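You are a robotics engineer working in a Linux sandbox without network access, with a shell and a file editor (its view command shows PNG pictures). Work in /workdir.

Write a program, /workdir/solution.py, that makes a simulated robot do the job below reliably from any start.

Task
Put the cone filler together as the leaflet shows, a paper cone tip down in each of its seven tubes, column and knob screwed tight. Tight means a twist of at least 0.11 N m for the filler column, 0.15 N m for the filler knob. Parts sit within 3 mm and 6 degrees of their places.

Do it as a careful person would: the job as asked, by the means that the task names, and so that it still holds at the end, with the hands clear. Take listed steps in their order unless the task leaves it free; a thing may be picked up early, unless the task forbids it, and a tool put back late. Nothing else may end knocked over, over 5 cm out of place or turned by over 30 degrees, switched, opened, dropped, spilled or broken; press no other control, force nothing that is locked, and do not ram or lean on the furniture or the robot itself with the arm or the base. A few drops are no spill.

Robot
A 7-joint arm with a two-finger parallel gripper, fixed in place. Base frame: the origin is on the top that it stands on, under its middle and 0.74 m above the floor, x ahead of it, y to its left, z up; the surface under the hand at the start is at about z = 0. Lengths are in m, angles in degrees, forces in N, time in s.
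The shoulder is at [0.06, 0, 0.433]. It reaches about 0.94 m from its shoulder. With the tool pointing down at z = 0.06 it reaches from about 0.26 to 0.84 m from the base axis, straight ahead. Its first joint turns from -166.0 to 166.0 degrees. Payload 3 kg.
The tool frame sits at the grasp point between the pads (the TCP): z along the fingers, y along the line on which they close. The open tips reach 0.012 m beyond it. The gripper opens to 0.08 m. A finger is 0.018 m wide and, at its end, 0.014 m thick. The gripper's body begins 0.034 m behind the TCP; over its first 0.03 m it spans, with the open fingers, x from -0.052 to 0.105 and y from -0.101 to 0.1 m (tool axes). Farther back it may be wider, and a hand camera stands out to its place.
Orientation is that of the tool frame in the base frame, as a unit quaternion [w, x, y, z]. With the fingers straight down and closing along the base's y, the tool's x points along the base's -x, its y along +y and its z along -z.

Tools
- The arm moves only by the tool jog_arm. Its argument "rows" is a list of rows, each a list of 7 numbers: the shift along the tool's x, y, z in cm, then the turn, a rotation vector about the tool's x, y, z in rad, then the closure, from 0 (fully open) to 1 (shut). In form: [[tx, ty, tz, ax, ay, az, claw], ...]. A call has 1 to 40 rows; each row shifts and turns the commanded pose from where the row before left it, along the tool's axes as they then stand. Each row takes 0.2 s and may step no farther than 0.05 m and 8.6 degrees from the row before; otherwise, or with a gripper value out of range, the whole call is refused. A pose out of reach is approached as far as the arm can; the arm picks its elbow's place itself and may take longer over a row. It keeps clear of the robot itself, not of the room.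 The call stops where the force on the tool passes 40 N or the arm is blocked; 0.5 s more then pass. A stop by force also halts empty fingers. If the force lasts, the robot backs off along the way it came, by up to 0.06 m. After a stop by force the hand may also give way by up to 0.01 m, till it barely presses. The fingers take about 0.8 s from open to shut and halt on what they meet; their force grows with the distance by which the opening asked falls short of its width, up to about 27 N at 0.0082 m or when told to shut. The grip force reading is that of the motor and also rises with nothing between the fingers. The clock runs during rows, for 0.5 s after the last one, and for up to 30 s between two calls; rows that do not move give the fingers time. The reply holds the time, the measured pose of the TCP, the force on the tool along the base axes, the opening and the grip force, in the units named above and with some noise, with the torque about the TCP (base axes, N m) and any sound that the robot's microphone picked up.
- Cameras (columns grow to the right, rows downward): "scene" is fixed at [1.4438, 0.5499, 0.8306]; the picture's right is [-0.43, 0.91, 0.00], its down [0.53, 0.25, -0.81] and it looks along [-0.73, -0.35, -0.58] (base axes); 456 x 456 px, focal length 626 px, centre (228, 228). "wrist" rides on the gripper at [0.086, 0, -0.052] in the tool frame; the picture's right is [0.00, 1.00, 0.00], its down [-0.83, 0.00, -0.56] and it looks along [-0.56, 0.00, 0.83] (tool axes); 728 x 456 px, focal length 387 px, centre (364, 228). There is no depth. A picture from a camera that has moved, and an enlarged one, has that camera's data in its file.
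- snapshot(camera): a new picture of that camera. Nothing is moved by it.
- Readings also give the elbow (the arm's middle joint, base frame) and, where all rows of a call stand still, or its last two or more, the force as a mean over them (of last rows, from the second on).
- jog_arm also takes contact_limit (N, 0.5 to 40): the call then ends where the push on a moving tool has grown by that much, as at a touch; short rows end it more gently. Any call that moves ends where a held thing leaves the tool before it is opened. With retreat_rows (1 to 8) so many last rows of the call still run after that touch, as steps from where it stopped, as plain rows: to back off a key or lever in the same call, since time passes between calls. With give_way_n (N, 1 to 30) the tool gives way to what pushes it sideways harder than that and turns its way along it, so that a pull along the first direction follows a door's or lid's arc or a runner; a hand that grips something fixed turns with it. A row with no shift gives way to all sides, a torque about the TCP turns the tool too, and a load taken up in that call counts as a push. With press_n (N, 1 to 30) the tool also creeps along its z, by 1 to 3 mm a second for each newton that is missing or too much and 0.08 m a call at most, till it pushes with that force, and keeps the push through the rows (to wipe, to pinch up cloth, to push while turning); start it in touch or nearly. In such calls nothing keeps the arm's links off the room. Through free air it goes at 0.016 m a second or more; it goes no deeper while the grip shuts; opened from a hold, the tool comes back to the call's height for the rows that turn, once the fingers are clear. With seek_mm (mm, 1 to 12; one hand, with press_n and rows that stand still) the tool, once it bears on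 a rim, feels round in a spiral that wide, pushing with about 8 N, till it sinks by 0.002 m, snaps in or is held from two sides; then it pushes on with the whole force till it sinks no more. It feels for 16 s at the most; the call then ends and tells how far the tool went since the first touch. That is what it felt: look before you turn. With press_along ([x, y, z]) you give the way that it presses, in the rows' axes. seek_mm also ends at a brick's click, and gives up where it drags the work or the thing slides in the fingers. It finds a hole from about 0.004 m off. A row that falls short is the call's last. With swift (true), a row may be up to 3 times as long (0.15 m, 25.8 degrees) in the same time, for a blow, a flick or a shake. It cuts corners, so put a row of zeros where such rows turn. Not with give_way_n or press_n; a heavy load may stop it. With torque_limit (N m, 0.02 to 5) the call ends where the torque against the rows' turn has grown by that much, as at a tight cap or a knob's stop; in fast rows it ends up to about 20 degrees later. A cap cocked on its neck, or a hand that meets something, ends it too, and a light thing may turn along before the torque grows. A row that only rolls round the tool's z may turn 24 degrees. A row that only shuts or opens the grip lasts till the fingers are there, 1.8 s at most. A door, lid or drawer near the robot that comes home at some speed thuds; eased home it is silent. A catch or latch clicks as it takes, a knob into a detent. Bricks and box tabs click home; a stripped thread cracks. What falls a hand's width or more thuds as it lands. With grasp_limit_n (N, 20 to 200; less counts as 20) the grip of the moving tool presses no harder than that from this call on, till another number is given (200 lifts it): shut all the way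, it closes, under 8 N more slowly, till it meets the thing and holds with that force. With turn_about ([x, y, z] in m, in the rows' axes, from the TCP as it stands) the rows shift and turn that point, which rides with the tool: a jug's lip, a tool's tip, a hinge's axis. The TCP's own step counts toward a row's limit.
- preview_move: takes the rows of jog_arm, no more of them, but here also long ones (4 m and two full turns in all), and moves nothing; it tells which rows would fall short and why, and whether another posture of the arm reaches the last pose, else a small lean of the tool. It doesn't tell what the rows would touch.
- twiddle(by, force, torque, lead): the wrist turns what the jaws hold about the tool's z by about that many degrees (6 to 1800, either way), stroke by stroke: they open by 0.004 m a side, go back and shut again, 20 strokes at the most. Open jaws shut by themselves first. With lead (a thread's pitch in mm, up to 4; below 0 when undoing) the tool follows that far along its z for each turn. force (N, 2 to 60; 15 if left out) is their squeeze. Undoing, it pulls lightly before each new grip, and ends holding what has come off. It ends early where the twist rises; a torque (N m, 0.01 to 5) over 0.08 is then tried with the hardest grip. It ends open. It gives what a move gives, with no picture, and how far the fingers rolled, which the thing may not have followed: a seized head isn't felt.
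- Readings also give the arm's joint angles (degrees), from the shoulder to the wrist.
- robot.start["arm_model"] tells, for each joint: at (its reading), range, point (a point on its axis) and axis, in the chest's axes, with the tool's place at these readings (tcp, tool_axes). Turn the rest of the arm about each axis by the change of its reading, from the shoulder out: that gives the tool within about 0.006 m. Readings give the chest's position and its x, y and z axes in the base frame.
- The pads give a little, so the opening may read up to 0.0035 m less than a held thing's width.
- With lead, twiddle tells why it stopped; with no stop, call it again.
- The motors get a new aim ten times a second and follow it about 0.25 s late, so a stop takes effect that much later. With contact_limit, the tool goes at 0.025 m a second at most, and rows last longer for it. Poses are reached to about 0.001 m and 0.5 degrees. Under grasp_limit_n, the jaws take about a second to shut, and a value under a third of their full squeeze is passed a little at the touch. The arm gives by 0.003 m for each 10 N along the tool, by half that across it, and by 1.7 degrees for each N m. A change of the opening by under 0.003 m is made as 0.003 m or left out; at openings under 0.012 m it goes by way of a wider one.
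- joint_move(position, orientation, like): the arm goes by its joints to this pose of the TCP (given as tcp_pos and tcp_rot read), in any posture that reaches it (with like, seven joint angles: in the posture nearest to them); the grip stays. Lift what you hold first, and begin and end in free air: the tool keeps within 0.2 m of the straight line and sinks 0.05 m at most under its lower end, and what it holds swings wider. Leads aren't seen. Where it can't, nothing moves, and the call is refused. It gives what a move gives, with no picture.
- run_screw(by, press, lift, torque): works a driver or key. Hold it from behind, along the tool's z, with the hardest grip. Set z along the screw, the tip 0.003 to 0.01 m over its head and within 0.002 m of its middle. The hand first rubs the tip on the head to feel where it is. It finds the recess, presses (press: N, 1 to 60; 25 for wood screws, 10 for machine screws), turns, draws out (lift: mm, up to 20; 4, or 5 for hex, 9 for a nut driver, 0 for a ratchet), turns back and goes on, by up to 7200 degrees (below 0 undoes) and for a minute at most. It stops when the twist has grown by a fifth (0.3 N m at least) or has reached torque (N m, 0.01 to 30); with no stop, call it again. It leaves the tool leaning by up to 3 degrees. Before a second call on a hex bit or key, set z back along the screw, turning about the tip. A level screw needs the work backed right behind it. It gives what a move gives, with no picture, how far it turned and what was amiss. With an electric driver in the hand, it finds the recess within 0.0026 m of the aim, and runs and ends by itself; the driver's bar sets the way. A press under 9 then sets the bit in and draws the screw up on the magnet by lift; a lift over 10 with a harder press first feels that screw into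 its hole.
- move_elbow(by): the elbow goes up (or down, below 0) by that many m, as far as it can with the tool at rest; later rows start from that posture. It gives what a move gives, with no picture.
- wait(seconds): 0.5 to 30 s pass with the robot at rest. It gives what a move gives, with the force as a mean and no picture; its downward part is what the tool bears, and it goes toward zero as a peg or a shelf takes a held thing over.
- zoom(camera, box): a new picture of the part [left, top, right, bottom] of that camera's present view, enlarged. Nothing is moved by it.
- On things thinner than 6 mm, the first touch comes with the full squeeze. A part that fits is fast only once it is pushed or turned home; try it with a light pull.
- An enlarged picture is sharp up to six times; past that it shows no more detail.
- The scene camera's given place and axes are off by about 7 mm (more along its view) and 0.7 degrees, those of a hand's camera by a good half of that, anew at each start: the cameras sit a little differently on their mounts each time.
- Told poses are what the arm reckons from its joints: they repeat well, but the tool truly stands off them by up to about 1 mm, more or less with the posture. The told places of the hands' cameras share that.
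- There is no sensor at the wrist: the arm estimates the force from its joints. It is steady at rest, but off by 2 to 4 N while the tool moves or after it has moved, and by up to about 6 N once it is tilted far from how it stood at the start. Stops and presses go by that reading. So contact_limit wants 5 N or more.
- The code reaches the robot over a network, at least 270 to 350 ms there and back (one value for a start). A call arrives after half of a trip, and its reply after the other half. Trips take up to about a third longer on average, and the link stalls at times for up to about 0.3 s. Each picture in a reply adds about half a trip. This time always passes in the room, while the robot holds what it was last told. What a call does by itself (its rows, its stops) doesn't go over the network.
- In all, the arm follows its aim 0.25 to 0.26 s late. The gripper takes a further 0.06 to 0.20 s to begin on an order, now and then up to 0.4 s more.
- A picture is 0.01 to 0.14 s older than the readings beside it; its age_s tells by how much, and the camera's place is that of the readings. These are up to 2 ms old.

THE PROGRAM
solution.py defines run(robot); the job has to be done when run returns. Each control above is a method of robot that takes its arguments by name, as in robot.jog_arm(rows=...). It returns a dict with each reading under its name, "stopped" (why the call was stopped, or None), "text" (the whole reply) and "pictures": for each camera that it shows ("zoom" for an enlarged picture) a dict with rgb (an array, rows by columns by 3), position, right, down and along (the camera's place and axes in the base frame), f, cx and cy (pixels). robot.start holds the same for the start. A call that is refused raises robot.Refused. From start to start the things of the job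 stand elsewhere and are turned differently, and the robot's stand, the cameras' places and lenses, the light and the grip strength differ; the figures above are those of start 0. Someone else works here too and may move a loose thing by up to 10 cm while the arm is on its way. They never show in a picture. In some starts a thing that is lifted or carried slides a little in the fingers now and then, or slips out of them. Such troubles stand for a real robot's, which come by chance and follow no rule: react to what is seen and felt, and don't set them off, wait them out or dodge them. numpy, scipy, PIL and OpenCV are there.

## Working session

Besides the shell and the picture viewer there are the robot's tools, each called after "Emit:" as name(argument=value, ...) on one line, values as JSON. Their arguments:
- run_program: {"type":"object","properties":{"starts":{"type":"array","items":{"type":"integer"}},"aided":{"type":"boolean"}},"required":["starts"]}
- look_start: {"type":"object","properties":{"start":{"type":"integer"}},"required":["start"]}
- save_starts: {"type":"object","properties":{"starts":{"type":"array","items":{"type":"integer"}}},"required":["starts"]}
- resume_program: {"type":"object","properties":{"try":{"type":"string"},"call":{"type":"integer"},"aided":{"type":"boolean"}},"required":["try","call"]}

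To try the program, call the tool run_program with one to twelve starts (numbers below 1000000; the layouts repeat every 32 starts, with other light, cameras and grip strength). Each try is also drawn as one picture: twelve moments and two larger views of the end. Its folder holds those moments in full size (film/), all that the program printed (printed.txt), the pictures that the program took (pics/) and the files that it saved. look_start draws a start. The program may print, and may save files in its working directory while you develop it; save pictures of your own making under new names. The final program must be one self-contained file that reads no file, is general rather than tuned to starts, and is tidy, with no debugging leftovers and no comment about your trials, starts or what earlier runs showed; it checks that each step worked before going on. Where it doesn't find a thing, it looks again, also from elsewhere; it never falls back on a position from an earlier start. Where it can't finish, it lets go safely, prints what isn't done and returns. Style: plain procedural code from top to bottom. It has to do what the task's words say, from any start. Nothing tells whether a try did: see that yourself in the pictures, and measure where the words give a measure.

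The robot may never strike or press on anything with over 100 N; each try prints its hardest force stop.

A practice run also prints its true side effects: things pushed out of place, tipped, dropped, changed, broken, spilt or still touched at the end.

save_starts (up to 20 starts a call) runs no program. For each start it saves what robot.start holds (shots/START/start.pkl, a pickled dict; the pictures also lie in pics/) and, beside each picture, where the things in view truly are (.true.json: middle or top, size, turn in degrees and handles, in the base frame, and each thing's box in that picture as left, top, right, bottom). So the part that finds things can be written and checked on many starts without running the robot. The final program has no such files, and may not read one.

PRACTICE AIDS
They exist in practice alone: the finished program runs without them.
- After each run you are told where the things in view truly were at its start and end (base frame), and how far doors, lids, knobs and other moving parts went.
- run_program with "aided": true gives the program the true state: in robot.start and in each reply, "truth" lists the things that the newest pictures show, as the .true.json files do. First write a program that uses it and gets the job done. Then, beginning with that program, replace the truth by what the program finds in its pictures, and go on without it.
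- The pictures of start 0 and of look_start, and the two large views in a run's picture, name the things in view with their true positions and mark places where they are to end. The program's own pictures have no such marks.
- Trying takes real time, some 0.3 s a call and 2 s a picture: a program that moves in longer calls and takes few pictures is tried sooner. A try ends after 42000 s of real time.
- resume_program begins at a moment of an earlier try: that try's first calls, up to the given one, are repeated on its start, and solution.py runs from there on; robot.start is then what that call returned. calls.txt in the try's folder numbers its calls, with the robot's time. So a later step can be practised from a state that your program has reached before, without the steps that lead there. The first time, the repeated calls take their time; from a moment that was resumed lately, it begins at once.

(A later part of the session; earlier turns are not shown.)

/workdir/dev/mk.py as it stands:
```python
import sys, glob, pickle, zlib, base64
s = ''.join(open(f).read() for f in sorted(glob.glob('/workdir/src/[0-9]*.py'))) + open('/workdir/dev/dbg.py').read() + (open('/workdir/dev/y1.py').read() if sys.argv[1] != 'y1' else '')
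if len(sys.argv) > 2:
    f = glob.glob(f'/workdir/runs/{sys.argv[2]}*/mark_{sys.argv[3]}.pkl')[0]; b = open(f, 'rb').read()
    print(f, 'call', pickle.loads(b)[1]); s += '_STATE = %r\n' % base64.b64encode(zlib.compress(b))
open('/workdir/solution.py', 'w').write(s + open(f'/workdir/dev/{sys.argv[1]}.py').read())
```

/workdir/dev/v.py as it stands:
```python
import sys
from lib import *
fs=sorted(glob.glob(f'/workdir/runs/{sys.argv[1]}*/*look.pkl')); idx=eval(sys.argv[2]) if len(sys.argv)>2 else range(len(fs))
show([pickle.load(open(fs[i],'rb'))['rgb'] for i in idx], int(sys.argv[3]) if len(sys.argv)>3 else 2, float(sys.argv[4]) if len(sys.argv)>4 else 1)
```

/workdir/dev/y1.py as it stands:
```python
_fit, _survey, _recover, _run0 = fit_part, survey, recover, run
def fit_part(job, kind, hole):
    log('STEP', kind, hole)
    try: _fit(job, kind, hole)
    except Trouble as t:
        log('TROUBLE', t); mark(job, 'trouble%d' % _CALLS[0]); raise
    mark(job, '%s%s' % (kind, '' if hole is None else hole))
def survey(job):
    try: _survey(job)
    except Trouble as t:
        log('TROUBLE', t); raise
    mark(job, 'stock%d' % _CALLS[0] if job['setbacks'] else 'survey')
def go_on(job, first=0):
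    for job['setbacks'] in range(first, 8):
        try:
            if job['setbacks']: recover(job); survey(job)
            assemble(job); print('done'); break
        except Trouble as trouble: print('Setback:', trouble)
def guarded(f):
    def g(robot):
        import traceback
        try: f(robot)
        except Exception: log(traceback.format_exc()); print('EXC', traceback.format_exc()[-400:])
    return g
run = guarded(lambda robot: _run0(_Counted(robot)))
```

```bash
cd /workdir; python3 dev/mk.py y1; cat dev/st.py
```

```text
import sys,glob,re,collections,numpy as np
D=collections.defaultdict(list)
for r in sys.argv[1:]:
  for f in glob.glob(f'/workdir/runs/{r}*/log.txt'):
    for l in open(f):
        m=re.match(r'(SEATED|sight|mouth|filler seen|review|stray) ?(\w+)?(?: None| \d)? (?:[\d.]+ )?([\d.]+) ?(\[.*?\])?',l) if not l.startswith('held') else re.match(r'(held) (\w+) \d score ([\d.]+) moved (\[.*?\])',l)
        if m: D[m[1],m[2] if m[1]!='filler seen' else ''].append((float(m[3]), eval(m[4]) if m[4] else [0,0,0]))
for k in sorted(D):
    s=np.array([x[0] for x in D[k]]); o=np.array([x[1] for x in D[k]])
    print('%-18s n%3d low'%(' '.join(k),len(s)),np.sort(s)[:4],'med %.2f'%np.median(s),'xy',np.sort(np.hypot(o[:,0],o[:,1]))[-3:].round(1),'z',np.percentile(o[:,2],[0,100]))
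```

Emit:
run_program(starts=[46,72,110,139,141,143,174,129,168,164,70,106], aided=true)

```text
start 46: the program ran to its end; ended at 1316 s after 569 calls; force stops 0; side effects: none; picture: runs/056_start46/film.png
truly, at the start (base frame, m): filler base middle [0.026, -0.507, 0.017], turned -83.0 degrees; guide disc middle [-0.014, -0.797, 0.011], turned -113.0 degrees; cone tube middle [0.186, -0.845, 0.059], turned 78.0 degrees; paper cone middle [0.243, -0.377, 0.061], turned 77.0 degrees; cone tube middle [0.195, -0.804, 0.059], turned 78.0 degrees; paper cone middle [0.252, -0.336, 0.061], turned 77.0 degrees; cone tube middle [0.203, -0.763, 0.059], turned 78.0 degrees; paper cone middle [0.261, -0.295, 0.061], turned 77.0 degrees; cone tube middle [0.212, -0.722, 0.059], turned 78.0 degrees; paper cone middle [0.27, -0.254, 0.061], turned 77.0 degrees; cone tube middle [0.142, -0.814, 0.059], turned 78.0 degrees; paper cone middle [0.199, -0.345, 0.061], turned 77.0 degrees; cone tube middle [0.15, -0.773, 0.059], turned 78.0 degrees; paper cone middle [0.208, -0.304, 0.061], turned 77.0 degrees; cone tube middle [0.159, -0.732, 0.059], turned 78.0 degrees; paper cone middle [0.217, -0.263, 0.061], turned 77.0 degrees
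truly, at the end (base frame, m): filler base middle [0.026, -0.507, 0.017], turned -83.0 degrees; guide disc middle [0.026, -0.507, 0.073], turned 122.0 degrees; cone tube middle [0.057, -0.537, 0.063], turned -137.0 degrees; paper cone middle [0.07, -0.503, 0.069], turned 26.0 degrees; cone tube middle [-0.01, -0.53, 0.063], turned -86.0 degrees; paper cone middle [0.049, -0.469, 0.069], turned 47.0 degrees; cone tube middle [0.011, -0.467, 0.063], turned 166.0 degrees; paper cone middle [-0.014, -0.492, 0.069], turned -13.0 degrees; cone tube middle [0.068, -0.502, 0.063], turned 30.0 degrees; paper cone middle [0.021, -0.55, 0.069], turned 35.0 degrees; cone tube middle [0.022, -0.55, 0.063], turned -125.0 degrees; paper cone middle [0.012, -0.465, 0.069], turned 117.0 degrees; cone tube middle [-0.015, -0.493, 0.063], turned -178.0 degrees; paper cone middle [-0.01, -0.529, 0.069], turned 56.0 degrees; cone tube middle [0.048, -0.471, 0.063], turned 81.0 degrees; paper cone middle [0.057, -0.539, 0.069], turned 35.0 degrees
Setback: the tube slipped out of the fingers
Setback: the tube slipped out of the fingers
The cone filler is put together.

start 72: the program ran to its end; ended at 560 s after 232 calls; force stops 0; side effects: none; picture: runs/056_start72/film.png
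truly, at the start (base frame, m): filler base middle [0.09, -0.528, 0.017], turned -69.0 degrees; guide disc middle [0.025, -0.762, 0.011], turned -12.0 degrees; cone tube middle [0.193, -0.829, 0.059], turned 78.0 degrees; paper cone middle [0.201, -0.327, 0.061], turned 99.0 degrees; cone tube middle [0.202, -0.788, 0.059], turned 78.0 degrees; paper cone middle [0.194, -0.285, 0.061], turned 99.0 degrees; cone tube middle [0.211, -0.747, 0.059], turned 78.0 degrees; paper cone middle [0.188, -0.244, 0.061], turned 99.0 degrees; cone tube middle [0.22, -0.706, 0.059], turned 78.0 degrees; paper cone middle [0.182, -0.202, 0.061], turned 99.0 degrees; cone tube middle [0.149, -0.798, 0.059], turned 78.0 degrees; paper cone middle [0.148, -0.314, 0.061], turned 99.0 degrees; cone tube middle [0.158, -0.757, 0.059], turned 78.0 degrees; paper cone middle [0.142, -0.272, 0.061], turned 99.0 degrees; cone tube middle [0.167, -0.716, 0.059], turned 78.0 degrees; paper cone middle [0.135, -0.231, 0.061], turned 99.0 degrees
truly, at the end (base frame, m): filler base middle [0.09, -0.528, 0.017], turned -69.0 degrees; guide disc middle [0.025, -0.762, 0.011], turned -12.0 degrees; cone tube middle [0.193, -0.829, 0.059], turned 78.0 degrees; paper cone middle [0.201, -0.327, 0.061], turned 99.0 degrees; cone tube middle [0.202, -0.788, 0.059], turned 78.0 degrees; paper cone middle [0.194, -0.285, 0.061], turned 99.0 degrees; cone tube middle [0.211, -0.747, 0.059], turned 78.0 degrees; paper cone middle [0.188, -0.244, 0.061], turned 99.0 degrees; cone tube middle [0.22, -0.706, 0.059], turned 78.0 degrees; paper cone middle [0.182, -0.202, 0.061], turned 99.0 degrees; cone tube middle [0.149, -0.798, 0.059], turned 78.0 degrees; paper cone middle [0.148, -0.314, 0.061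], turned 99.0 degrees; cone tube middle [0.158, -0.757, 0.059], turned 78.0 degrees; paper cone middle [0.142, -0.272, 0.061], turned 99.0 degrees; cone tube middle [0.167, -0.716, 0.059], turned 78.0 degrees; paper cone middle [0.135, -0.231, 0.061], turned 99.0 degrees
Setback: the column slipped out of the fingers
Setback: no column was found
Setback: no column was found
Setback: no column was found
Setback: no column was found
Setback: no column was found
Not done: column, disc, tube 1, tube 2, tube 3, tube 4, tube 5, tube 6, tube 7, cone 1, cone 2, cone 3, cone 4, cone 5, cone 6, cone 7, dish, knob

start 110: the program ran to its end; ended at 1137 s after 487 calls; force stops 0; side effects: none; picture: runs/056_start110/film.png
truly, at the start (base frame, m): filler base middle [0.026, -0.507, 0.017], turned -83.0 degrees; guide disc middle [-0.014, -0.797, 0.011], turned -113.0 degrees; cone tube middle [0.187, -0.845, 0.059], turned 78.0 degrees; paper cone middle [0.243, -0.377, 0.061], turned 77.0 degrees; cone tube middle [0.195, -0.804, 0.059], turned 78.0 degrees; paper cone middle [0.252, -0.336, 0.061], turned 77.0 degrees; cone tube middle [0.204, -0.763, 0.059], turned 78.0 degrees; paper cone middle [0.261, -0.295, 0.061], turned 77.0 degrees; cone tube middle [0.212, -0.721, 0.059], turned 78.0 degrees; paper cone middle [0.27, -0.254, 0.061], turned 77.0 degrees; cone tube middle [0.142, -0.814, 0.059], turned 78.0 degrees; paper cone middle [0.199, -0.345, 0.061], turned 77.0 degrees; cone tube middle [0.15, -0.773, 0.059], turned 78.0 degrees; paper cone middle [0.208, -0.304, 0.061], turned 77.0 degrees; cone tube middle [0.159, -0.732, 0.059], turned 78.0 degrees; paper cone middle [0.217, -0.263, 0.061], turned 77.0 degrees
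truly, at the end (base frame, m): filler base middle [0.026, -0.507, 0.017], turned -83.0 degrees; guide disc middle [0.026, -0.507, 0.073], turned 122.0 degrees; cone tube middle [0.057, -0.537, 0.063], turned -136.0 degrees; paper cone middle [0.07, -0.503, 0.069], turned 25.0 degrees; cone tube middle [-0.01, -0.53, 0.063], turned -85.0 degrees; paper cone middle [0.05, -0.47, 0.069], turned 68.0 degrees; cone tube middle [0.012, -0.467, 0.063], turned 168.0 degrees; paper cone middle [-0.013, -0.492, 0.069], turned -13.0 degrees; cone tube middle [0.069, -0.502, 0.063], turned 31.0 degrees; paper cone middle [0.022, -0.549, 0.069], turned 35.0 degrees; cone tube middle [0.022, -0.55, 0.063], turned -134.0 degrees; paper cone middle [0.012, -0.465, 0.069], turned 116.0 degrees; cone tube middle [-0.014, -0.493, 0.063], turned -179.0 degrees; paper cone middle [-0.012, -0.529, 0.069], turned 51.0 degrees; cone tube middle [0.049, -0.471, 0.063], turned 81.0 degrees; paper cone middle [0.056, -0.538, 0.069], turned 34.0 degrees
The cone filler is put together.

start 139: the program ran to its end; ended at 1138 s after 524 calls; force stops 0; side effects: none; picture: runs/056_start139/film.png
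truly, at the start (base frame, m): filler base middle [0.028, -0.448, 0.017], turned 82.0 degrees; guide disc middle [-0.027, -0.682, 0.011], turned 88.0 degrees; cone tube middle [0.226, -0.729, 0.059], turned 108.0 degrees; paper cone middle [0.257, -0.333, 0.061], turned 81.0 degrees; cone tube middle [0.213, -0.69, 0.059], turned 108.0 degrees; paper cone middle [0.264, -0.291, 0.061], turned 81.0 degrees; cone tube middle [0.2, -0.65, 0.059], turned 108.0 degrees; paper cone middle [0.27, -0.25, 0.061], turned 81.0 degrees; cone tube middle [0.186, -0.61, 0.059], turned 108.0 degrees; paper cone middle [0.277, -0.208, 0.061], turned 81.0 degrees; cone tube middle [0.172, -0.725, 0.059], turned 108.0 degrees; paper cone middle [0.211, -0.304, 0.061], turned 81.0 degrees; cone tube middle [0.159, -0.685, 0.059], turned 108.0 degrees; paper cone middle [0.218, -0.263, 0.061], turned 81.0 degrees; cone tube middle [0.146, -0.645, 0.059], turned 108.0 degrees; paper cone middle [0.224, -0.221, 0.061], turned 81.0 degrees
truly, at the end (base frame, m): filler base middle [0.028, -0.448, 0.017], turned 82.0 degrees; guide disc middle [0.029, -0.448, 0.073], turned 133.0 degrees; cone tube middle [0.065, -0.472, 0.063], turned 11.0 degrees; paper cone middle [0.071, -0.434, 0.069], turned 29.0 degrees; cone tube middle [-0.003, -0.477, 0.063], turned -79.0 degrees; paper cone middle [0.045, -0.408, 0.069], turned 41.0 degrees; cone tube middle [0.007, -0.411, 0.063], turned -4.0 degrees; paper cone middle [-0.015, -0.442, 0.069], turned -6.0 degrees; cone tube middle [0.069, -0.435, 0.063], turned -152.0 degrees; paper cone middle [0.032, -0.491, 0.069], turned 42.0 degrees; cone tube middle [0.032, -0.491, 0.063], turned -131.0 degrees; paper cone middle [0.008, -0.41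, 0.069], turned -37.0 degrees; cone tube middle [-0.014, -0.442, 0.063], turned 11.0 degrees; paper cone middle [-0.002, -0.477, 0.069], turned 55.0 degrees; cone tube middle [0.044, -0.408, 0.063], turned -104.0 degrees; paper cone middle [0.064, -0.472, 0.069], turned 44.0 degrees
Setback: the cone is not where it was
The cone filler is put together.

start 141: the program ran to its end; ended at 1105 s after 496 calls; force stops 0; side effects: none; picture: runs/056_start141/film.png
truly, at the start (base frame, m): filler base middle [0.507, 0.032, 0.017], turned 21.0 degrees; guide disc middle [0.701, -0.01, 0.011], turned 113.0 degrees; cone tube middle [0.852, 0.16, 0.059], turned 178.0 degrees; paper cone middle [0.322, 0.203, 0.061], turned 157.0 degrees; cone tube middle [0.81, 0.162, 0.059], turned 178.0 degrees; paper cone middle [0.284, 0.219, 0.061], turned 157.0 degrees; cone tube middle [0.768, 0.163, 0.059], turned 178.0 degrees; paper cone middle [0.245, 0.236, 0.061], turned 157.0 degrees; cone tube middle [0.726, 0.165, 0.059], turned 178.0 degrees; paper cone middle [0.206, 0.252, 0.061], turned 157.0 degrees; cone tube middle [0.829, 0.111, 0.059], turned 178.0 degrees; paper cone middle [0.283, 0.165, 0.061], turned 157.0 degrees; cone tube middle [0.787, 0.112, 0.059], turned 178.0 degrees; paper cone middle [0.244, 0.181, 0.061], turned 157.0 degrees; cone tube middle [0.745, 0.114, 0.059], turned 178.0 degrees; paper cone middle [0.206, 0.198, 0.061], turned 157.0 degrees
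truly, at the end (base frame, m): filler base middle [0.507, 0.033, 0.017], turned 21.0 degrees; guide disc middle [0.507, 0.032, 0.073], turned 72.0 degrees; cone tube middle [0.538, 0.003, 0.063], turned 10.0 degrees; paper cone middle [0.55, 0.039, 0.069], turned 159.0 degrees; cone tube middle [0.472, 0.008, 0.063], turned -84.0 degrees; paper cone middle [0.53, 0.069, 0.069], turned 157.0 degrees; cone tube middle [0.491, 0.072, 0.063], turned 164.0 degrees; paper cone middle [0.492, 0.072, 0.069], turned -173.0 degrees; cone tube middle [0.55, 0.039, 0.063], turned 26.0 degrees; paper cone middle [0.467, 0.046, 0.069], turned -174.0 degrees; cone tube middle [0.504, -0.01, 0.063], turned -143.0 degrees; paper cone middle [0.471, 0.01, 0.069], turned 60.0 degrees; cone tube middle [0.466, 0.045, 0.063], turned -4.0 degrees; paper cone middle [0.502, -0.011, 0.069], turned 107.0 degrees; cone tube middle [0.529, 0.07, 0.063], turned -110.0 degrees; paper cone middle [0.537, 0.003, 0.069], turned 103.0 degrees
The cone filler is put together.

start 143: the program ran to its end; ended at 1533 s after 695 calls; force stops 0; side effects: none; picture: runs/056_start143/film.png
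truly, at the start (base frame, m): filler base middle [0.479, 0.09, 0.017], turned -160.0 degrees; guide disc middle [0.67, -0.017, 0.011], turned 106.0 degrees; cone tube middle [0.831, 0.218, 0.059], turned 173.0 degrees; paper cone middle [0.31, 0.188, 0.061], turned -163.0 degrees; cone tube middle [0.789, 0.224, 0.059], turned 173.0 degrees; paper cone middle [0.269, 0.176, 0.061], turned -163.0 degrees; cone tube middle [0.748, 0.229, 0.059], turned 173.0 degrees; paper cone middle [0.229, 0.163, 0.061], turned -163.0 degrees; cone tube middle [0.706, 0.234, 0.059], turned 173.0 degrees; paper cone middle [0.189, 0.151, 0.061], turned -163.0 degrees; cone tube middle [0.804, 0.171, 0.059], turned 173.0 degrees; paper cone middle [0.304, 0.134, 0.061], turned -163.0 degrees; cone tube middle [0.762, 0.177, 0.059], turned 173.0 degrees; paper cone middle [0.264, 0.122, 0.061], turned -163.0 degrees; cone tube middle [0.721, 0.182, 0.059], turned 173.0 degrees; paper cone middle [0.224, 0.109, 0.061], turned -163.0 degrees
truly, at the end (base frame, m): filler base middle [0.478, 0.09, 0.017], turned -160.0 degrees; guide disc middle [0.478, 0.089, 0.073], turned 96.0 degrees; cone tube middle [0.493, 0.049, 0.063], turned 7.0 degrees; paper cone middle [0.516, 0.111, 0.069], turned -156.0 degrees; cone tube middle [0.519, 0.076, 0.063], turned -15.0 degrees; paper cone middle [0.449, 0.12, 0.069], turned -116.0 degrees; cone tube middle [0.435, 0.084, 0.063], turned 23.0 degrees; paper cone middle [0.455, 0.055, 0.069], turned 96.0 degrees; cone tube middle [0.483, 0.132, 0.063], turned -61.0 degrees; paper cone middle [0.492, 0.05, 0.069], turned 141.0 degrees; cone tube middle [0.456, 0.053, 0.063], turned 178.0 degrees; paper cone middle [0.484, 0.132, 0.069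], turned -137.0 degrees; cone tube middle [0.448, 0.12, 0.063], turned -136.0 degrees; paper cone middle [0.436, 0.085, 0.069], turned -33.0 degrees; cone tube middle [0.515, 0.113, 0.063], turned -107.0 degrees; paper cone middle [0.518, 0.073, 0.069], turned -178.0 degrees
Setback: the tube would not go in
Setback: no tube was found
The cone filler is put together.

start 174: the program ran to its end; ended at 1127 s after 490 calls; force stops 0; side effects: none; picture: runs/056_start174/film.png
truly, at the start (base frame, m): filler base middle [0.026, -0.507, 0.017], turned -83.0 degrees; guide disc middle [-0.014, -0.797, 0.011], turned -113.0 degrees; cone tube middle [0.186, -0.845, 0.059], turned 78.0 degrees; paper cone middle [0.243, -0.377, 0.061], turned 77.0 degrees; cone tube middle [0.195, -0.804, 0.059], turned 78.0 degrees; paper cone middle [0.252, -0.336, 0.061], turned 77.0 degrees; cone tube middle [0.203, -0.763, 0.059], turned 78.0 degrees; paper cone middle [0.261, -0.295, 0.061], turned 77.0 degrees; cone tube middle [0.212, -0.722, 0.059], turned 78.0 degrees; paper cone middle [0.27, -0.254, 0.061], turned 77.0 degrees; cone tube middle [0.142, -0.814, 0.059], turned 78.0 degrees; paper cone middle [0.199, -0.345, 0.061], turned 77.0 degrees; cone tube middle [0.15, -0.773, 0.059], turned 78.0 degrees; paper cone middle [0.208, -0.304, 0.061], turned 77.0 degrees; cone tube middle [0.159, -0.732, 0.059], turned 78.0 degrees; paper cone middle [0.217, -0.263, 0.061], turned 77.0 degrees
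truly, at the end (base frame, m): filler base middle [0.025, -0.507, 0.017], turned -84.0 degrees; guide disc middle [0.026, -0.506, 0.073], turned 118.0 degrees; cone tube middle [0.055, -0.538, 0.063], turned -137.0 degrees; paper cone middle [0.069, -0.503, 0.069], turned 22.0 degrees; cone tube middle [-0.012, -0.527, 0.063], turned -93.0 degrees; paper cone middle [0.05, -0.471, 0.069], turned 70.0 degrees; cone tube middle [0.013, -0.465, 0.063], turned 168.0 degrees; paper cone middle [-0.014, -0.489, 0.069], turned 3.0 degrees; cone tube middle [0.069, -0.503, 0.063], turned 30.0 degrees; paper cone middle [0.02, -0.549, 0.069], turned 30.0 degrees; cone tube middle [0.019, -0.549, 0.063], turned -134.0 degrees; paper cone middle [0.014, -0.464, 0.069], turned 117.0 degrees; cone tube middle [-0.014, -0.49, 0.063], turned 178.0 degrees; paper cone middle [-0.012, -0.527, 0.069], turned 66.0 degrees; cone tube middle [0.05, -0.471, 0.063], turned 79.0 degrees; paper cone middle [0.054, -0.538, 0.069], turned 30.0 degrees
The cone filler is put together.

start 129: the program ran to its end; ended at 1099 s after 490 calls; force stops 0; side effects: none; picture: runs/056_start129/film.png
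truly, at the start (base frame, m): filler base middle [0.07, -0.529, 0.017], turned 13.0 degrees; guide disc middle [-0.017, -0.754, 0.011], turned -25.0 degrees; cone tube middle [0.196, -0.81, 0.059], turned 98.0 degrees; paper cone middle [0.254, -0.393, 0.061], turned 92.0 degrees; cone tube middle [0.19, -0.768, 0.059], turned 98.0 degrees; paper cone middle [0.252, -0.351, 0.061], turned 92.0 degrees; cone tube middle [0.184, -0.726, 0.059], turned 98.0 degrees; paper cone middle [0.25, -0.309, 0.061], turned 92.0 degrees; cone tube middle [0.179, -0.685, 0.059], turned 98.0 degrees; paper cone middle [0.249, -0.267, 0.061], turned 92.0 degrees; cone tube middle [0.143, -0.796, 0.059], turned 98.0 degrees; paper cone middle [0.203, -0.374, 0.061], turned 92.0 degrees; cone tube middle [0.138, -0.754, 0.059], turned 98.0 degrees; paper cone middle [0.201, -0.332, 0.061], turned 92.0 degrees; cone tube middle [0.132, -0.712, 0.059], turned 98.0 degrees; paper cone middle [0.2, -0.29, 0.061], turned 92.0 degrees
truly, at the end (base frame, m): filler base middle [0.07, -0.529, 0.017], turned 13.0 degrees; guide disc middle [0.07, -0.529, 0.073], turned -39.0 degrees; cone tube middle [0.097, -0.562, 0.063], turned -124.0 degrees; paper cone middle [0.113, -0.529, 0.069], turned 105.0 degrees; cone tube middle [0.031, -0.547, 0.063], turned -94.0 degrees; paper cone middle [0.06, -0.486, 0.069], turned 110.0 degrees; cone tube middle [0.06, -0.487, 0.063], turned 161.0 degrees; paper cone middle [0.032, -0.509, 0.069], turned -6.0 degrees; cone tube middle [0.113, -0.529, 0.063], turned -157.0 degrees; paper cone middle [0.061, -0.571, 0.069], turned 30.0 degrees; cone tube middle [0.06, -0.57, 0.063], turned -136.0 degrees; paper cone middle [0.096, -0.494, 0.069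], turned 123.0 degrees; cone tube middle [0.032, -0.51, 0.063], turned -177.0 degrees; paper cone middle [0.031, -0.546, 0.069], turned 64.0 degrees; cone tube middle [0.097, -0.495, 0.063], turned -120.0 degrees; paper cone middle [0.097, -0.563, 0.069], turned 49.0 degrees
The cone filler is put together.

start 168: the program ran to its end; ended at 1342 s after 593 calls; force stops 0; side effects: none; picture: runs/056_start168/film.png
truly, at the start (base frame, m): filler base middle [0.09, -0.528, 0.017], turned -69.0 degrees; guide disc middle [0.025, -0.762, 0.011], turned -12.0 degrees; cone tube middle [0.193, -0.829, 0.059], turned 78.0 degrees; paper cone middle [0.201, -0.327, 0.061], turned 99.0 degrees; cone tube middle [0.202, -0.788, 0.059], turned 78.0 degrees; paper cone middle [0.194, -0.285, 0.061], turned 99.0 degrees; cone tube middle [0.211, -0.747, 0.059], turned 78.0 degrees; paper cone middle [0.188, -0.244, 0.061], turned 99.0 degrees; cone tube middle [0.22, -0.706, 0.059], turned 78.0 degrees; paper cone middle [0.182, -0.202, 0.061], turned 99.0 degrees; cone tube middle [0.149, -0.798, 0.059], turned 78.0 degrees; paper cone middle [0.148, -0.314, 0.061], turned 99.0 degrees; cone tube middle [0.158, -0.757, 0.059], turned 78.0 degrees; paper cone middle [0.142, -0.272, 0.061], turned 99.0 degrees; cone tube middle [0.167, -0.716, 0.059], turned 78.0 degrees; paper cone middle [0.135, -0.231, 0.061], turned 99.0 degrees
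truly, at the end (base frame, m): filler base middle [0.091, -0.529, 0.017], turned -69.0 degrees; guide disc middle [0.091, -0.529, 0.073], turned -69.0 degrees; cone tube middle [0.128, -0.551, 0.063], turned -117.0 degrees; paper cone middle [0.133, -0.514, 0.069], turned 44.0 degrees; cone tube middle [0.061, -0.56, 0.063], turned -41.0 degrees; paper cone middle [0.067, -0.493, 0.069], turned -28.0 degrees; cone tube middle [0.068, -0.493, 0.063], turned -175.0 degrees; paper cone middle [0.06, -0.56, 0.069], turned 27.0 degrees; cone tube middle [0.104, -0.488, 0.063], turned -75.0 degrees; paper cone middle [0.127, -0.551, 0.069], turned 77.0 degrees; cone tube middle [0.097, -0.572, 0.063], turned 3.0 degrees; paper cone middle [0.105, -0.487, 0.069], turned 128.0 degrees; cone tube middle [0.048, -0.525, 0.063], turned -161.0 degrees; paper cone middle [0.049, -0.522, 0.069], turned 72.0 degrees; cone tube middle [0.131, -0.514, 0.063], turned 65.0 degrees; paper cone middle [0.096, -0.571, 0.069], turned 116.0 degrees
Setback: no tube was found
Setback: no tube was found
The cone filler is put together.

start 164: the program ran to its end; ended at 1130 s after 502 calls; force stops 0; side effects: none; picture: runs/056_start164/film.png
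truly, at the start (base frame, m): filler base middle [0.275, 0.399, 0.017], turned 137.0 degrees; guide disc middle [0.487, 0.457, 0.011], turned 31.0 degrees; cone tube middle [0.434, 0.642, 0.059], turned -145.0 degrees; paper cone middle [0.089, 0.34, 0.061], turned -155.0 degrees; cone tube middle [0.4, 0.618, 0.059], turned -145.0 degrees; paper cone middle [0.051, 0.322, 0.061], turned -155.0 degrees; cone tube middle [0.365, 0.594, 0.059], turned -145.0 degrees; paper cone middle [0.013, 0.304, 0.061], turned -155.0 degrees; cone tube middle [0.331, 0.57, 0.059], turned -145.0 degrees; paper cone middle [-0.025, 0.286, 0.061], turned -155.0 degrees; cone tube middle [0.445, 0.589, 0.059], turned -145.0 degrees; paper cone middle [0.092, 0.286, 0.061], turned -155.0 degrees; cone tube middle [0.411, 0.565, 0.059], turned -145.0 degrees; paper cone middle [0.054, 0.268, 0.061], turned -155.0 degrees; cone tube middle [0.376, 0.541, 0.059], turned -145.0 degrees; paper cone middle [0.016, 0.25, 0.061], turned -155.0 degrees
truly, at the end (base frame, m): filler base middle [0.275, 0.399, 0.017], turned 137.0 degrees; guide disc middle [0.275, 0.399, 0.073], turned 33.0 degrees; cone tube middle [0.312, 0.377, 0.063], turned -17.0 degrees; paper cone middle [0.315, 0.413, 0.069], turned -147.0 degrees; cone tube middle [0.281, 0.356, 0.063], turned 117.0 degrees; paper cone middle [0.288, 0.439, 0.069], turned -155.0 degrees; paper cone middle [0.252, 0.434, 0.069], turned -171.0 degrees; cone tube middle [0.288, 0.439, 0.063], turned -76.0 degrees; paper cone middle [0.232, 0.403, 0.069], turned -164.0 degrees; paper cone middle [0.245, 0.369, 0.069], turned 34.0 degrees; cone tube middle [0.251, 0.434, 0.063], turned 31.0 degrees; paper cone middle [0.279, 0.356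, 0.069], turned 139.0 degrees; cone tube middle [0.315, 0.414, 0.063], turned -110.0 degrees; paper cone middle [0.31, 0.376, 0.069], turned 125.0 degrees; filling dish middle [0.275, 0.398, 0.129], turned -21.0 degrees; filler knob middle [0.275, 0.399, 0.155], turned -20.0 degrees
The cone filler is put together.

start 70: the program ran to its end; ended at 1133 s after 492 calls; force stops 0; side effects: none; picture: runs/056_start70/film.png
truly, at the start (base frame, m): filler base middle [0.428, -0.12, 0.017], turned -94.0 degrees; guide disc middle [0.213, -0.06, 0.011], turned 157.0 degrees; cone tube middle [0.157, -0.231, 0.059], turned -32.0 degrees; paper cone middle [0.67, -0.23, 0.061], turned 2.0 degrees; cone tube middle [0.193, -0.253, 0.059], turned -32.0 degrees; paper cone middle [0.712, -0.229, 0.061], turned 2.0 degrees; cone tube middle [0.228, -0.275, 0.059], turned -32.0 degrees; paper cone middle [0.754, -0.228, 0.061], turned 2.0 degrees; cone tube middle [0.264, -0.297, 0.059], turned -32.0 degrees; paper cone middle [0.796, -0.226, 0.061], turned 2.0 degrees; cone tube middle [0.201, -0.199, 0.059], turned -32.0 degrees; paper cone middle [0.69, -0.179, 0.061], turned 2.0 degrees; cone tube middle [0.237, -0.221, 0.059], turned -32.0 degrees; paper cone middle [0.732, -0.178, 0.061], turned 2.0 degrees; cone tube middle [0.273, -0.243, 0.059], turned -32.0 degrees; paper cone middle [0.774, -0.177, 0.061], turned 2.0 degrees
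truly, at the end (base frame, m): filler base middle [0.428, -0.12, 0.017], turned -94.0 degrees; guide disc middle [0.429, -0.121, 0.073], turned 106.0 degrees; cone tube middle [0.45, -0.158, 0.063], turned 39.0 degrees; paper cone middle [0.459, -0.091, 0.069], turned -30.0 degrees; cone tube middle [0.387, -0.133, 0.063], turned -75.0 degrees; paper cone middle [0.393, -0.097, 0.069], turned -21.0 degrees; cone tube middle [0.394, -0.097, 0.063], turned -151.0 degrees; paper cone middle [0.413, -0.16, 0.069], turned -86.0 degrees; cone tube middle [0.46, -0.092, 0.063], turned 71.0 degrees; paper cone middle [0.471, -0.127, 0.069], turned 69.0 degrees; cone tube middle [0.471, -0.127, 0.063], turned -53.0 degrees; paper cone middle [0.426, -0.078, 0.069], turned -19.0 degrees; cone tube middle [0.413, -0.16, 0.063], turned -64.0 degrees; paper cone middle [0.388, -0.134, 0.069], turned 64.0 degrees; paper cone middle [0.45, -0.157, 0.069], turned 15.0 degrees; filling dish middle [0.428, -0.121, 0.129], turned 47.0 degrees
The cone filler is put together.

start 106: the program ran to its end; ended at 1087 s after 490 calls; force stops 0; side effects: none; picture: runs/056_start106/film.png
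truly, at the start (base frame, m): filler base middle [0.526, 0.047, 0.017], turned 174.0 degrees; guide disc middle [0.818, 0.015, 0.011], turned -109.0 degrees; cone tube middle [0.816, 0.21, 0.059], turned -175.0 degrees; paper cone middle [0.299, 0.222, 0.061], turned -168.0 degrees; cone tube middle [0.774, 0.207, 0.059], turned -175.0 degrees; paper cone middle [0.258, 0.213, 0.061], turned -168.0 degrees; cone tube middle [0.732, 0.203, 0.059], turned -175.0 degrees; paper cone middle [0.217, 0.205, 0.061], turned -168.0 degrees; cone tube middle [0.69, 0.2, 0.059], turned -175.0 degrees; paper cone middle [0.176, 0.196, 0.061], turned -168.0 degrees; cone tube middle [0.799, 0.158, 0.059], turned -175.0 degrees; paper cone middle [0.289, 0.169, 0.061], turned -168.0 degrees; cone tube middle [0.757, 0.155, 0.059], turned -175.0 degrees; paper cone middle [0.248, 0.16, 0.061], turned -168.0 degrees; cone tube middle [0.715, 0.151, 0.059], turned -175.0 degrees; paper cone middle [0.207, 0.151, 0.061], turned -168.0 degrees
truly, at the end (base frame, m): filler base middle [0.526, 0.047, 0.017], turned 174.0 degrees; guide disc middle [0.525, 0.047, 0.073], turned -85.0 degrees; cone tube middle [0.556, 0.017, 0.063], turned 27.0 degrees; paper cone middle [0.567, 0.051, 0.069], turned 149.0 degrees; cone tube middle [0.489, 0.024, 0.063], turned -82.0 degrees; paper cone middle [0.549, 0.084, 0.069], turned 148.0 degrees; cone tube middle [0.511, 0.088, 0.063], turned -12.0 degrees; paper cone middle [0.484, 0.062, 0.069], turned -124.0 degrees; cone tube middle [0.568, 0.052, 0.063], turned -151.0 degrees; paper cone middle [0.518, 0.005, 0.069], turned 110.0 degrees; cone tube middle [0.52, 0.005, 0.063], turned -151.0 degrees; paper cone middle [0.512, 0.088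, 0.069], turned -140.0 degrees; cone tube middle [0.485, 0.061, 0.063], turned -1.0 degrees; paper cone middle [0.489, 0.025, 0.069], turned 81.0 degrees; cone tube middle [0.548, 0.084, 0.063], turned -107.0 degrees; paper cone middle [0.554, 0.016, 0.069], turned 155.0 degrees
The cone filler is put together.
```

```bash
cd /workdir; sed -n '/STEP column/,$p' runs/056_start72/log.txt | grep -v '^way' | cut -c1-220 | head -60; cd dev; python3 v.py 056_start72 "range(16,28)" 3 0.8
```

```text
STEP column None
grips [(0.2, [-69.0, 0.0]), (0.2, [-81.0, 0.0]), (0.2, [-57.0, 0.0])]
  #38 jog_ t74 [135.4, -345.5, 310.5, 50.5, 10.2] q [-75, -25, -2, 166, -16, 34, -114] F [1.5, -0.2, 0.0] M [0.33, -0.05, 0.18] w 0.0302 0.0  
  #39 join t78 [250.2, -499.4, 177.0, -69.1, 0.2] q [-57, 24, -11, 130, 10, 27, -7] F [0.6, 1.0, -0.2] M [-0.07, -0.03, 0.21] w 0.0302 0.0  
  look 16
sight column 0.68 [0.4, 1.6, -0.0] [250.2, -497.3, 10.0]
  #41 jog_ t79 [250.0, -497.1, 164.2, -69.0, 0.2] q [-57, 25, -11, 130, 11, 26, -8] F [0.1, 0.3, 1.0] M [0.0, -0.03, 0.22] w 0.0302 0.0  
  look 17
sight column 0.68 [-0.1, -0.1, -0.0] [250.1, -497.5, 10.0]
  #43 jog_ t84 [250.4, -497.4, 106.7, -69.1, 0.2] q [-60, 34, -8, 127, 14, 20, -10] F [0.4, -0.3, 1.2] M [0.1, -0.08, 0.11] w 0.0302 0.0  
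  #44 jog_ t85 [250.4, -497.5, 107.0, -69.1, 0.2] q [-60, 34, -8, 127, 14, 20, -10] F [0.5, -0.3, 1.7] M [0.1, -0.11, 0.11] w 0.0129 43.9  
  #45 jog_ t87 [249.9, -497.0, 142.3, -69.1, 0.2] q [-58, 29, -10, 129, 12, 23, -9] F [-0.3, 1.3, -2.7] M [-0.09, -0.19, -0.03] w 0.0129 43.8  
ends [(0.1, [9.0, 0.0]), (0.3, [21.0, 0.0]), (0.5, [-3.0, 0.0])]
  #46 LOST t88 [241.0, -506.7, 219.4] 0.0 the held thing left the tool; the commanded pose is now the measured one
TROUBLE the column slipped out of the fingers
MARK trouble46 46 cpu 13
  #47 jog_ t90 [240.9, -505.5, 216.9, -61.8, -0.5] q [-57, 19, -12, 130, 8, 31, -14] F [0.0, 0.3, 1.4] M [0.03, -0.16, 0.4] w 0.0241 0.2  
  #49 join t93 [122.5, -616.7, 475.3, -61.6, 14.8] q [-77, 21, -7, 82, -3, 91, -22] F [2.1, 1.2, -0.8] M [0.05, 0.05, 0.3] w 0.0241 0.1  
  look 18
  #51 join t96 [6.8, -542.7, 490.3, -61.7, 28.1] q [-80, 14, -12, 90, -11, 101, -30] F [0.6, 0.8, -2.1] M [0.12, 0.04, 0.21] w 0.0241 0.0  
  look 19
  #53 join t100 [116.0, -519.2, 489.1, 58.1, 32.1] q [-88, -17, 8, 136, -30, 40, -119] F [-0.5, -1.0, 0.0] M [0.24, -0.21, 0.17] w 0.0241 0.0  
  #54 join t103 [172.0, -507.7, 488.4, -241.6, 33.8] q [-52, -22, -26, 144, 0, 24, -198] F [-0.8, -0.5, 0.9] M [0.31, -0.24, 0.07] w 0.0241 0.1  
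  look 20
  #56 join t105 [78.3, -496.7, 481.0, -241.6, 18.2] q [-54, -23, -34, 136, -6, 46, -202] F [0.9, 0.4, 0.6] M [0.2, -0.1, 0.15] w 0.0241 0.1  
  look 21
  #58 join t112 [86.5, -481.0, 287.2, -86.6, 10.1] q [-58, 7, -29, 132, 4, 52, -3] F [0.5, 1.0, 0.9] M [0.03, -0.09, 0.14] w 0.0241 0.1  
  look 22
  #60 join t118 [92.4, -575.3, 287.3, -266.9, 9.8] q [-83, 13, -4, 129, 2, 29, -181] F [1.0, 0.8, -0.3] M [0.19, -0.07, 0.23] w 0.0241 0.0  
  look 23
  #62 join t122 [47.4, -507.0, 287.2, -26.9, 10.0] q [-82, 8, -8, 132, -11, 46, -54] F [1.8, -0.1, -0.5] M [0.07, 0.11, 0.31] w 0.0241 0.0  
  look 24
filler 0.96 [-0.7, -0.2, -0.6] 0.2
review column None 0.06 [1.5, -3.5, 35.0]
disc [0.87, 0.17, 0.14, 0.14, 0.13, 0.11, 0.11] [[23.0, -760.3, 0.0]]
dish [0.65, 0.23, 0.16, 0.12, 0.12, 0.11, 0.07] [[-0.3, -243.0, 0.0]]
tube [0.64, 0.63, 0.62, 0.6, 0.59, 0.58, 0.51, 0.36, 0.34] [[154.3, -757.6, 6.0], [145.7, -797.6, 6.0], [209.7, -747.7, 6.0], [164.4, -717.0, 6.0], [199.7, -787.6, 6.0], [191.0, -828.9, 6.0], [218.3, -706.3, 6.0]]
cone [0.53, 0.52, 0.5, 0.5, 0.49, 0.48, 0.47, 0.3, 0.27] [[201.1, -327.6, 6.0], [188.4, -244.3, 6.0], [194.3, -285.6, 6.0], [143.0, -272.3, 6.0], [149.1, -313.6, 6.0], [137.1, -231.0, 6.0], [183.0, -203.0, 6.0]]
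knob [0.78] [[265.0, -276.3, 0.0]]
column [0.29, 0.27] [[-130.9, -403.0, 10.0]]
  #64 join t131 [174.9, -704.1, 310.1, -80.7, 10.0] q [-78, 44, -3, 70, 2, 77, -1] F [0.1, 0.8, -0.7] M [-0.08, -0.15, 0.19] w 0.0241 0.0  
  look 25
  #66 join t134 [128.5, -742.0, 310.7, -20.6, 10.1] q [-81, 47, -3, 65, -7, 73, -60] F [-0.4, 0.9, -0.4] M [-0.04, -0.18, 0.31] w 0.0241 0.2  
  look 26
tube [0.85, 0.83, 0.83, 0.81, 0.8, 0.8, 0.77, 0.25, 0.19] [[201.2, -788.7, 6.0], [191.2, -829.4, 6.0], [210.5, -748.1, 6.0], [219.9, -706.8, 6.0], [165.8, -716.0, 6.0], [157.2, -756.7, 6.0], [147.2, -798.1, 6.0]]
  #68 join t138 [158.3, -320.5, 316.9, -60.7, 18.4] q [-99, -19, 28, 152, 5, 62, -16] F [0.9, 0.1, -0.7] M [0.17, 0.01, 0.21] w 0.0241 0.1  
  #69 join t140 [163.9, -250.7, 317.2, -67.4, 20.0] q [-79, -28, 12, 162, 5, 66, -5] F [1.3, -1.4, -1.7] M [0.22, 0.04, 0.15] w 0.0241 0.0  
  look 27
  #71 join t142 [152.3, -265.4, 317.7, -7.4, 20.0] q [-60, -32, -2, 166, -20, 59, -42] F [0.1, 1.6, -1.4] M [0.05, 0.04, 0.08] w 0.0241 0.1  
  look 28
cone [0.85, 0.84, 0.83, 0.8, 0.78, 0.77, 0.74, 0.26, 0.19] [[134.7, -230.3, 6.0], [199.4, -327.6, 6.0], [181.4, -203.0, 6.0], [146.7, -313.6, 6.0], [140.7, -272.3, 6.0], [186.7, -243.6, 6.0], [193.4, -285.6, 6.0]]
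  #73 join t147 [289.0, -308.2, 201.8, -233.6, 9.9] q [-61, 2, 7, 165, -3, 3, -178] F [-0.6, 0.8, 1.0] M [-0.25, -0.36, 0.19] w 0.0241 0.0  
  look 29
  #75 join t155 [304.4, -272.3, 201.3, -173.6, 9.9] q [-42, 0, -2, 164, 37, 13, 93] F [0.5, 0.8, -0.7] M [-0.09, -0.28, 0.0] w 0.0241 0.2  
  look 30
stray knob 0.92 [264.0, -274.0, 12.5] False
  #77 join t168 [204.2, -480.4, 201.2, -73.2, 10.1] q [-83, 19, 9, 130, -5, 42, 3] F [1.9, 1.3, -1.0] M [-0.17, 0.06, 0.14] w 0.0241 0.2  
  look 31
  #79 join t174 [226.7, -556.2, 200.8, -253.2, 9.8] q [-83, 24, 9, 128, -10, 19, -173] F [0.8, 1.1, 0.2] M [0.19, 0.05, 0.03] w 0.0241 0.0  
  look 32
```

View /workdir/tmp/m.png

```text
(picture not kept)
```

```bash
cd /workdir; grep -E '^stray' runs/056_start72/log.txt | cut -c1-120; echo ==168; grep -v '^  ' runs/056_start168/log.txt | grep -E '^(tube|stray|TROUBLE|STEP tube|MARK s)' | cut -c1-260; echo ==139;  grep -v '^way' runs/056_start139/log.txt | grep -B12 -A3 TROUBLE | cut -c1-200;  grep -E '^cone' runs/056_start139/log.txt | cut -c1-260
```

```text
stray knob 0.92 [264.0, -274.0, 12.5] False
stray column 0.21 [225.5, -509.9, 12.0] -142
stray column 0.02 [202.0, -543.3, 65.0] False
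stray column 0.21 [226.1, -509.3, 12.0] -142
stray knob 0.9 [263.9, -273.9, 12.5] False
stray knob 0.88 [264.3, -273.8, 12.5] False
stray column 0.21 [224.1, -510.6, 12.0] -142
stray column 0.17 [211.2, -871.2, 12.0] -65
stray knob 0.92 [263.9, -273.7, 12.5] False
stray column 0.22 [224.1, -510.6, 12.0] -142
stray knob 0.92 [263.5, -274.0, 12.5] False
==168
tube [0.63, 0.6, 0.58, 0.58, 0.57, 0.53, 0.39, 0.33] [[202.7, -787.9, 6.0], [220.8, -705.9, 6.0], [160.1, -757.3, 6.0], [168.1, -716.6, 6.0], [150.1, -798.6, 6.0], [211.4, -746.6, 6.0], [194.8, -828.5, 6.0]]
tube [0.74, 0.72, 0.7, 0.68, 0.68, 0.64, 0.3, 0.18] [[220.3, -705.5, 6.0], [211.6, -746.9, 6.0], [166.9, -715.5, 6.0], [202.2, -787.5, 6.0], [158.3, -756.9, 6.0], [148.9, -797.5, 6.0], [167.6, -784.9, 6.0]]
stray tube 0.22 [12.0, -679.8, 52.5] False
stray tube 0.04 [195.3, -176.2, 9.4] 62
MARK survey 46 cpu 21
STEP tube 0
STEP tube 1
STEP tube 2
STEP tube 3
STEP tube 4
STEP tube 5
STEP tube 6
TROUBLE no tube was found
tube [0.45] [[184.4, -748.6, 6.0]]
tube [0.39, 0.38, 0.35, 0.29] [[153.4, -753.6, 6.0]]
tube [0.41, 0.39, 0.35, 0.3] [[166.4, -690.6, 6.0]]
stray knob 0.89 [264.2, -274.9, 12.5] False
stray tube 0.18 [188.6, -731.4, 78.5] False
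stray tube 0.2 [155.3, -704.4, 78.5] False
stray tube 0.18 [202.8, -696.4, 52.5] False
stray tube 0.33 [189.4, -832.7, 78.5] False
stray tube 0.29 [-138.8, -595.3, 78.5] False
MARK stock309 309 cpu 62
STEP tube 6
TROUBLE no tube was found
tube [0.5] [[194.4, -830.0, 6.0]]
tube [0.51, 0.41, 0.38, 0.34, 0.3] [[194.1, -829.6, 6.0]]
tube [0.65, 0.46, 0.45, 0.44, 0.43, 0.43, 0.34] [[193.1, -829.3, 6.0]]
stray knob 0.89 [264.3, -274.9, 12.5] False
MARK stock344 344 cpu 76
STEP tube 6
==139
  #329 jog_ t654 [7.7, -410.2, 137.7, -193.5, 6.9] q [-99, 18, 4, 151, 29, 12, 70] F [-0.5, -0.5, 1.1] M [0.03, -0.16, 0.21] w 0.0201 0.1  
  #330 jog_ t656 [7.0, -410.2, 188.2, -193.5, 6.9] q [-94, 8, -2, 153, 22, 19, 76] F [-0.6, -0.9, -1.5] M [0.23, -0.08, 0.04] w 0.0201 0.1  
  look 73
SEATED cone 0.97 [0.9, -0.4, -0.5] -17.5
MARK cone2 331 cpu 45
STEP cone 3
grips [(5.6, [-50.0, 7.0]), (5.8, [-50.0, 14.0]), (5.9, [-62.0, 7.0])]
  #332 jog_ t659 [7.0, -410.2, 187.9, -193.5, 6.9] q [-95, 8, -2, 153, 22, 19, 76] F [-0.6, -0.9, -1.4] M [0.22, -0.08, 0.04] w 0.0201 0.0  
  #333 join t662 [270.8, -248.5, 197.9, -49.5, 6.9] q [-50, -3, 0, 165, 0, 25, 0] F [0.0, -0.3, -0.8] M [-0.03, 0.0, 0.12] w 0.0201 0.0  
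  #334 join t663 [271.0, -249.4, 168.4, -49.8, 7.0] q [-50, 4, 0, 164, 0, 19, 0] F [0.9, 0.1, 0.9] M [-0.08, 0.12, 0.16] w 0.0201 0.0  
  look 74
sight cone 0.45 [-2.0, -0.8, -0.0] [268.8, -250.1, 6.0]
TROUBLE the cone is not where it was
MARK trouble335 335 cpu 46
  #336 jog_ t665 [270.7, -249.2, 168.1, -49.8, 6.9] q [-50, 4, 0, 164, 0, 19, 0] F [0.9, 0.2, 0.9] M [-0.06, 0.1, 0.15] w 0.0243 0.0  
  #338 join t668 [235.1, -301.4, 354.4, -52.7, 8.1] q [-58, -25, -1, 155, -2, 58, -6] F [-0.3, -1.0, -1.1] M [0.19, -0.08, -0.07] w 0.0243 0.0  
cone [0.75, 0.74, 0.7, 0.67, 0.65, 0.63, 0.55, 0.46, 0.33, 0.32, 0.31] [[225.0, -220.3, 6.0], [258.3, -331.6, 6.0], [211.7, -302.9, 6.0], [219.0, -260.9, 6.0], [265.0, -289.6, 6.0], [271.0, -248.9, 6.0], [277.7, -207.0, 6.0]]
cone [0.85, 0.84, 0.83, 0.81, 0.81, 0.74, 0.74, 0.21, 0.17] [[276.8, -207.9, 6.0], [258.2, -331.9, 6.0], [224.8, -220.6, 6.0], [217.4, -262.6, 6.0], [211.4, -303.2, 6.0], [270.8, -249.3, 6.0], [264.1, -291.3, 6.0]]
cone [0.69, 0.61, 0.61, 0.53, 0.44, 0.41, 0.39, 0.34, 0.34, 0.33] [[271.2, -248.6, 6.0], [276.5, -207.3, 6.0], [218.5, -261.3, 6.0], [224.5, -220.0, 6.0]]
cone [0.84, 0.8, 0.76, 0.75, 0.21] [[224.2, -220.7, 6.0], [276.9, -208.0, 6.0], [218.2, -262.1, 6.0], [269.5, -249.4, 6.0]]
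```

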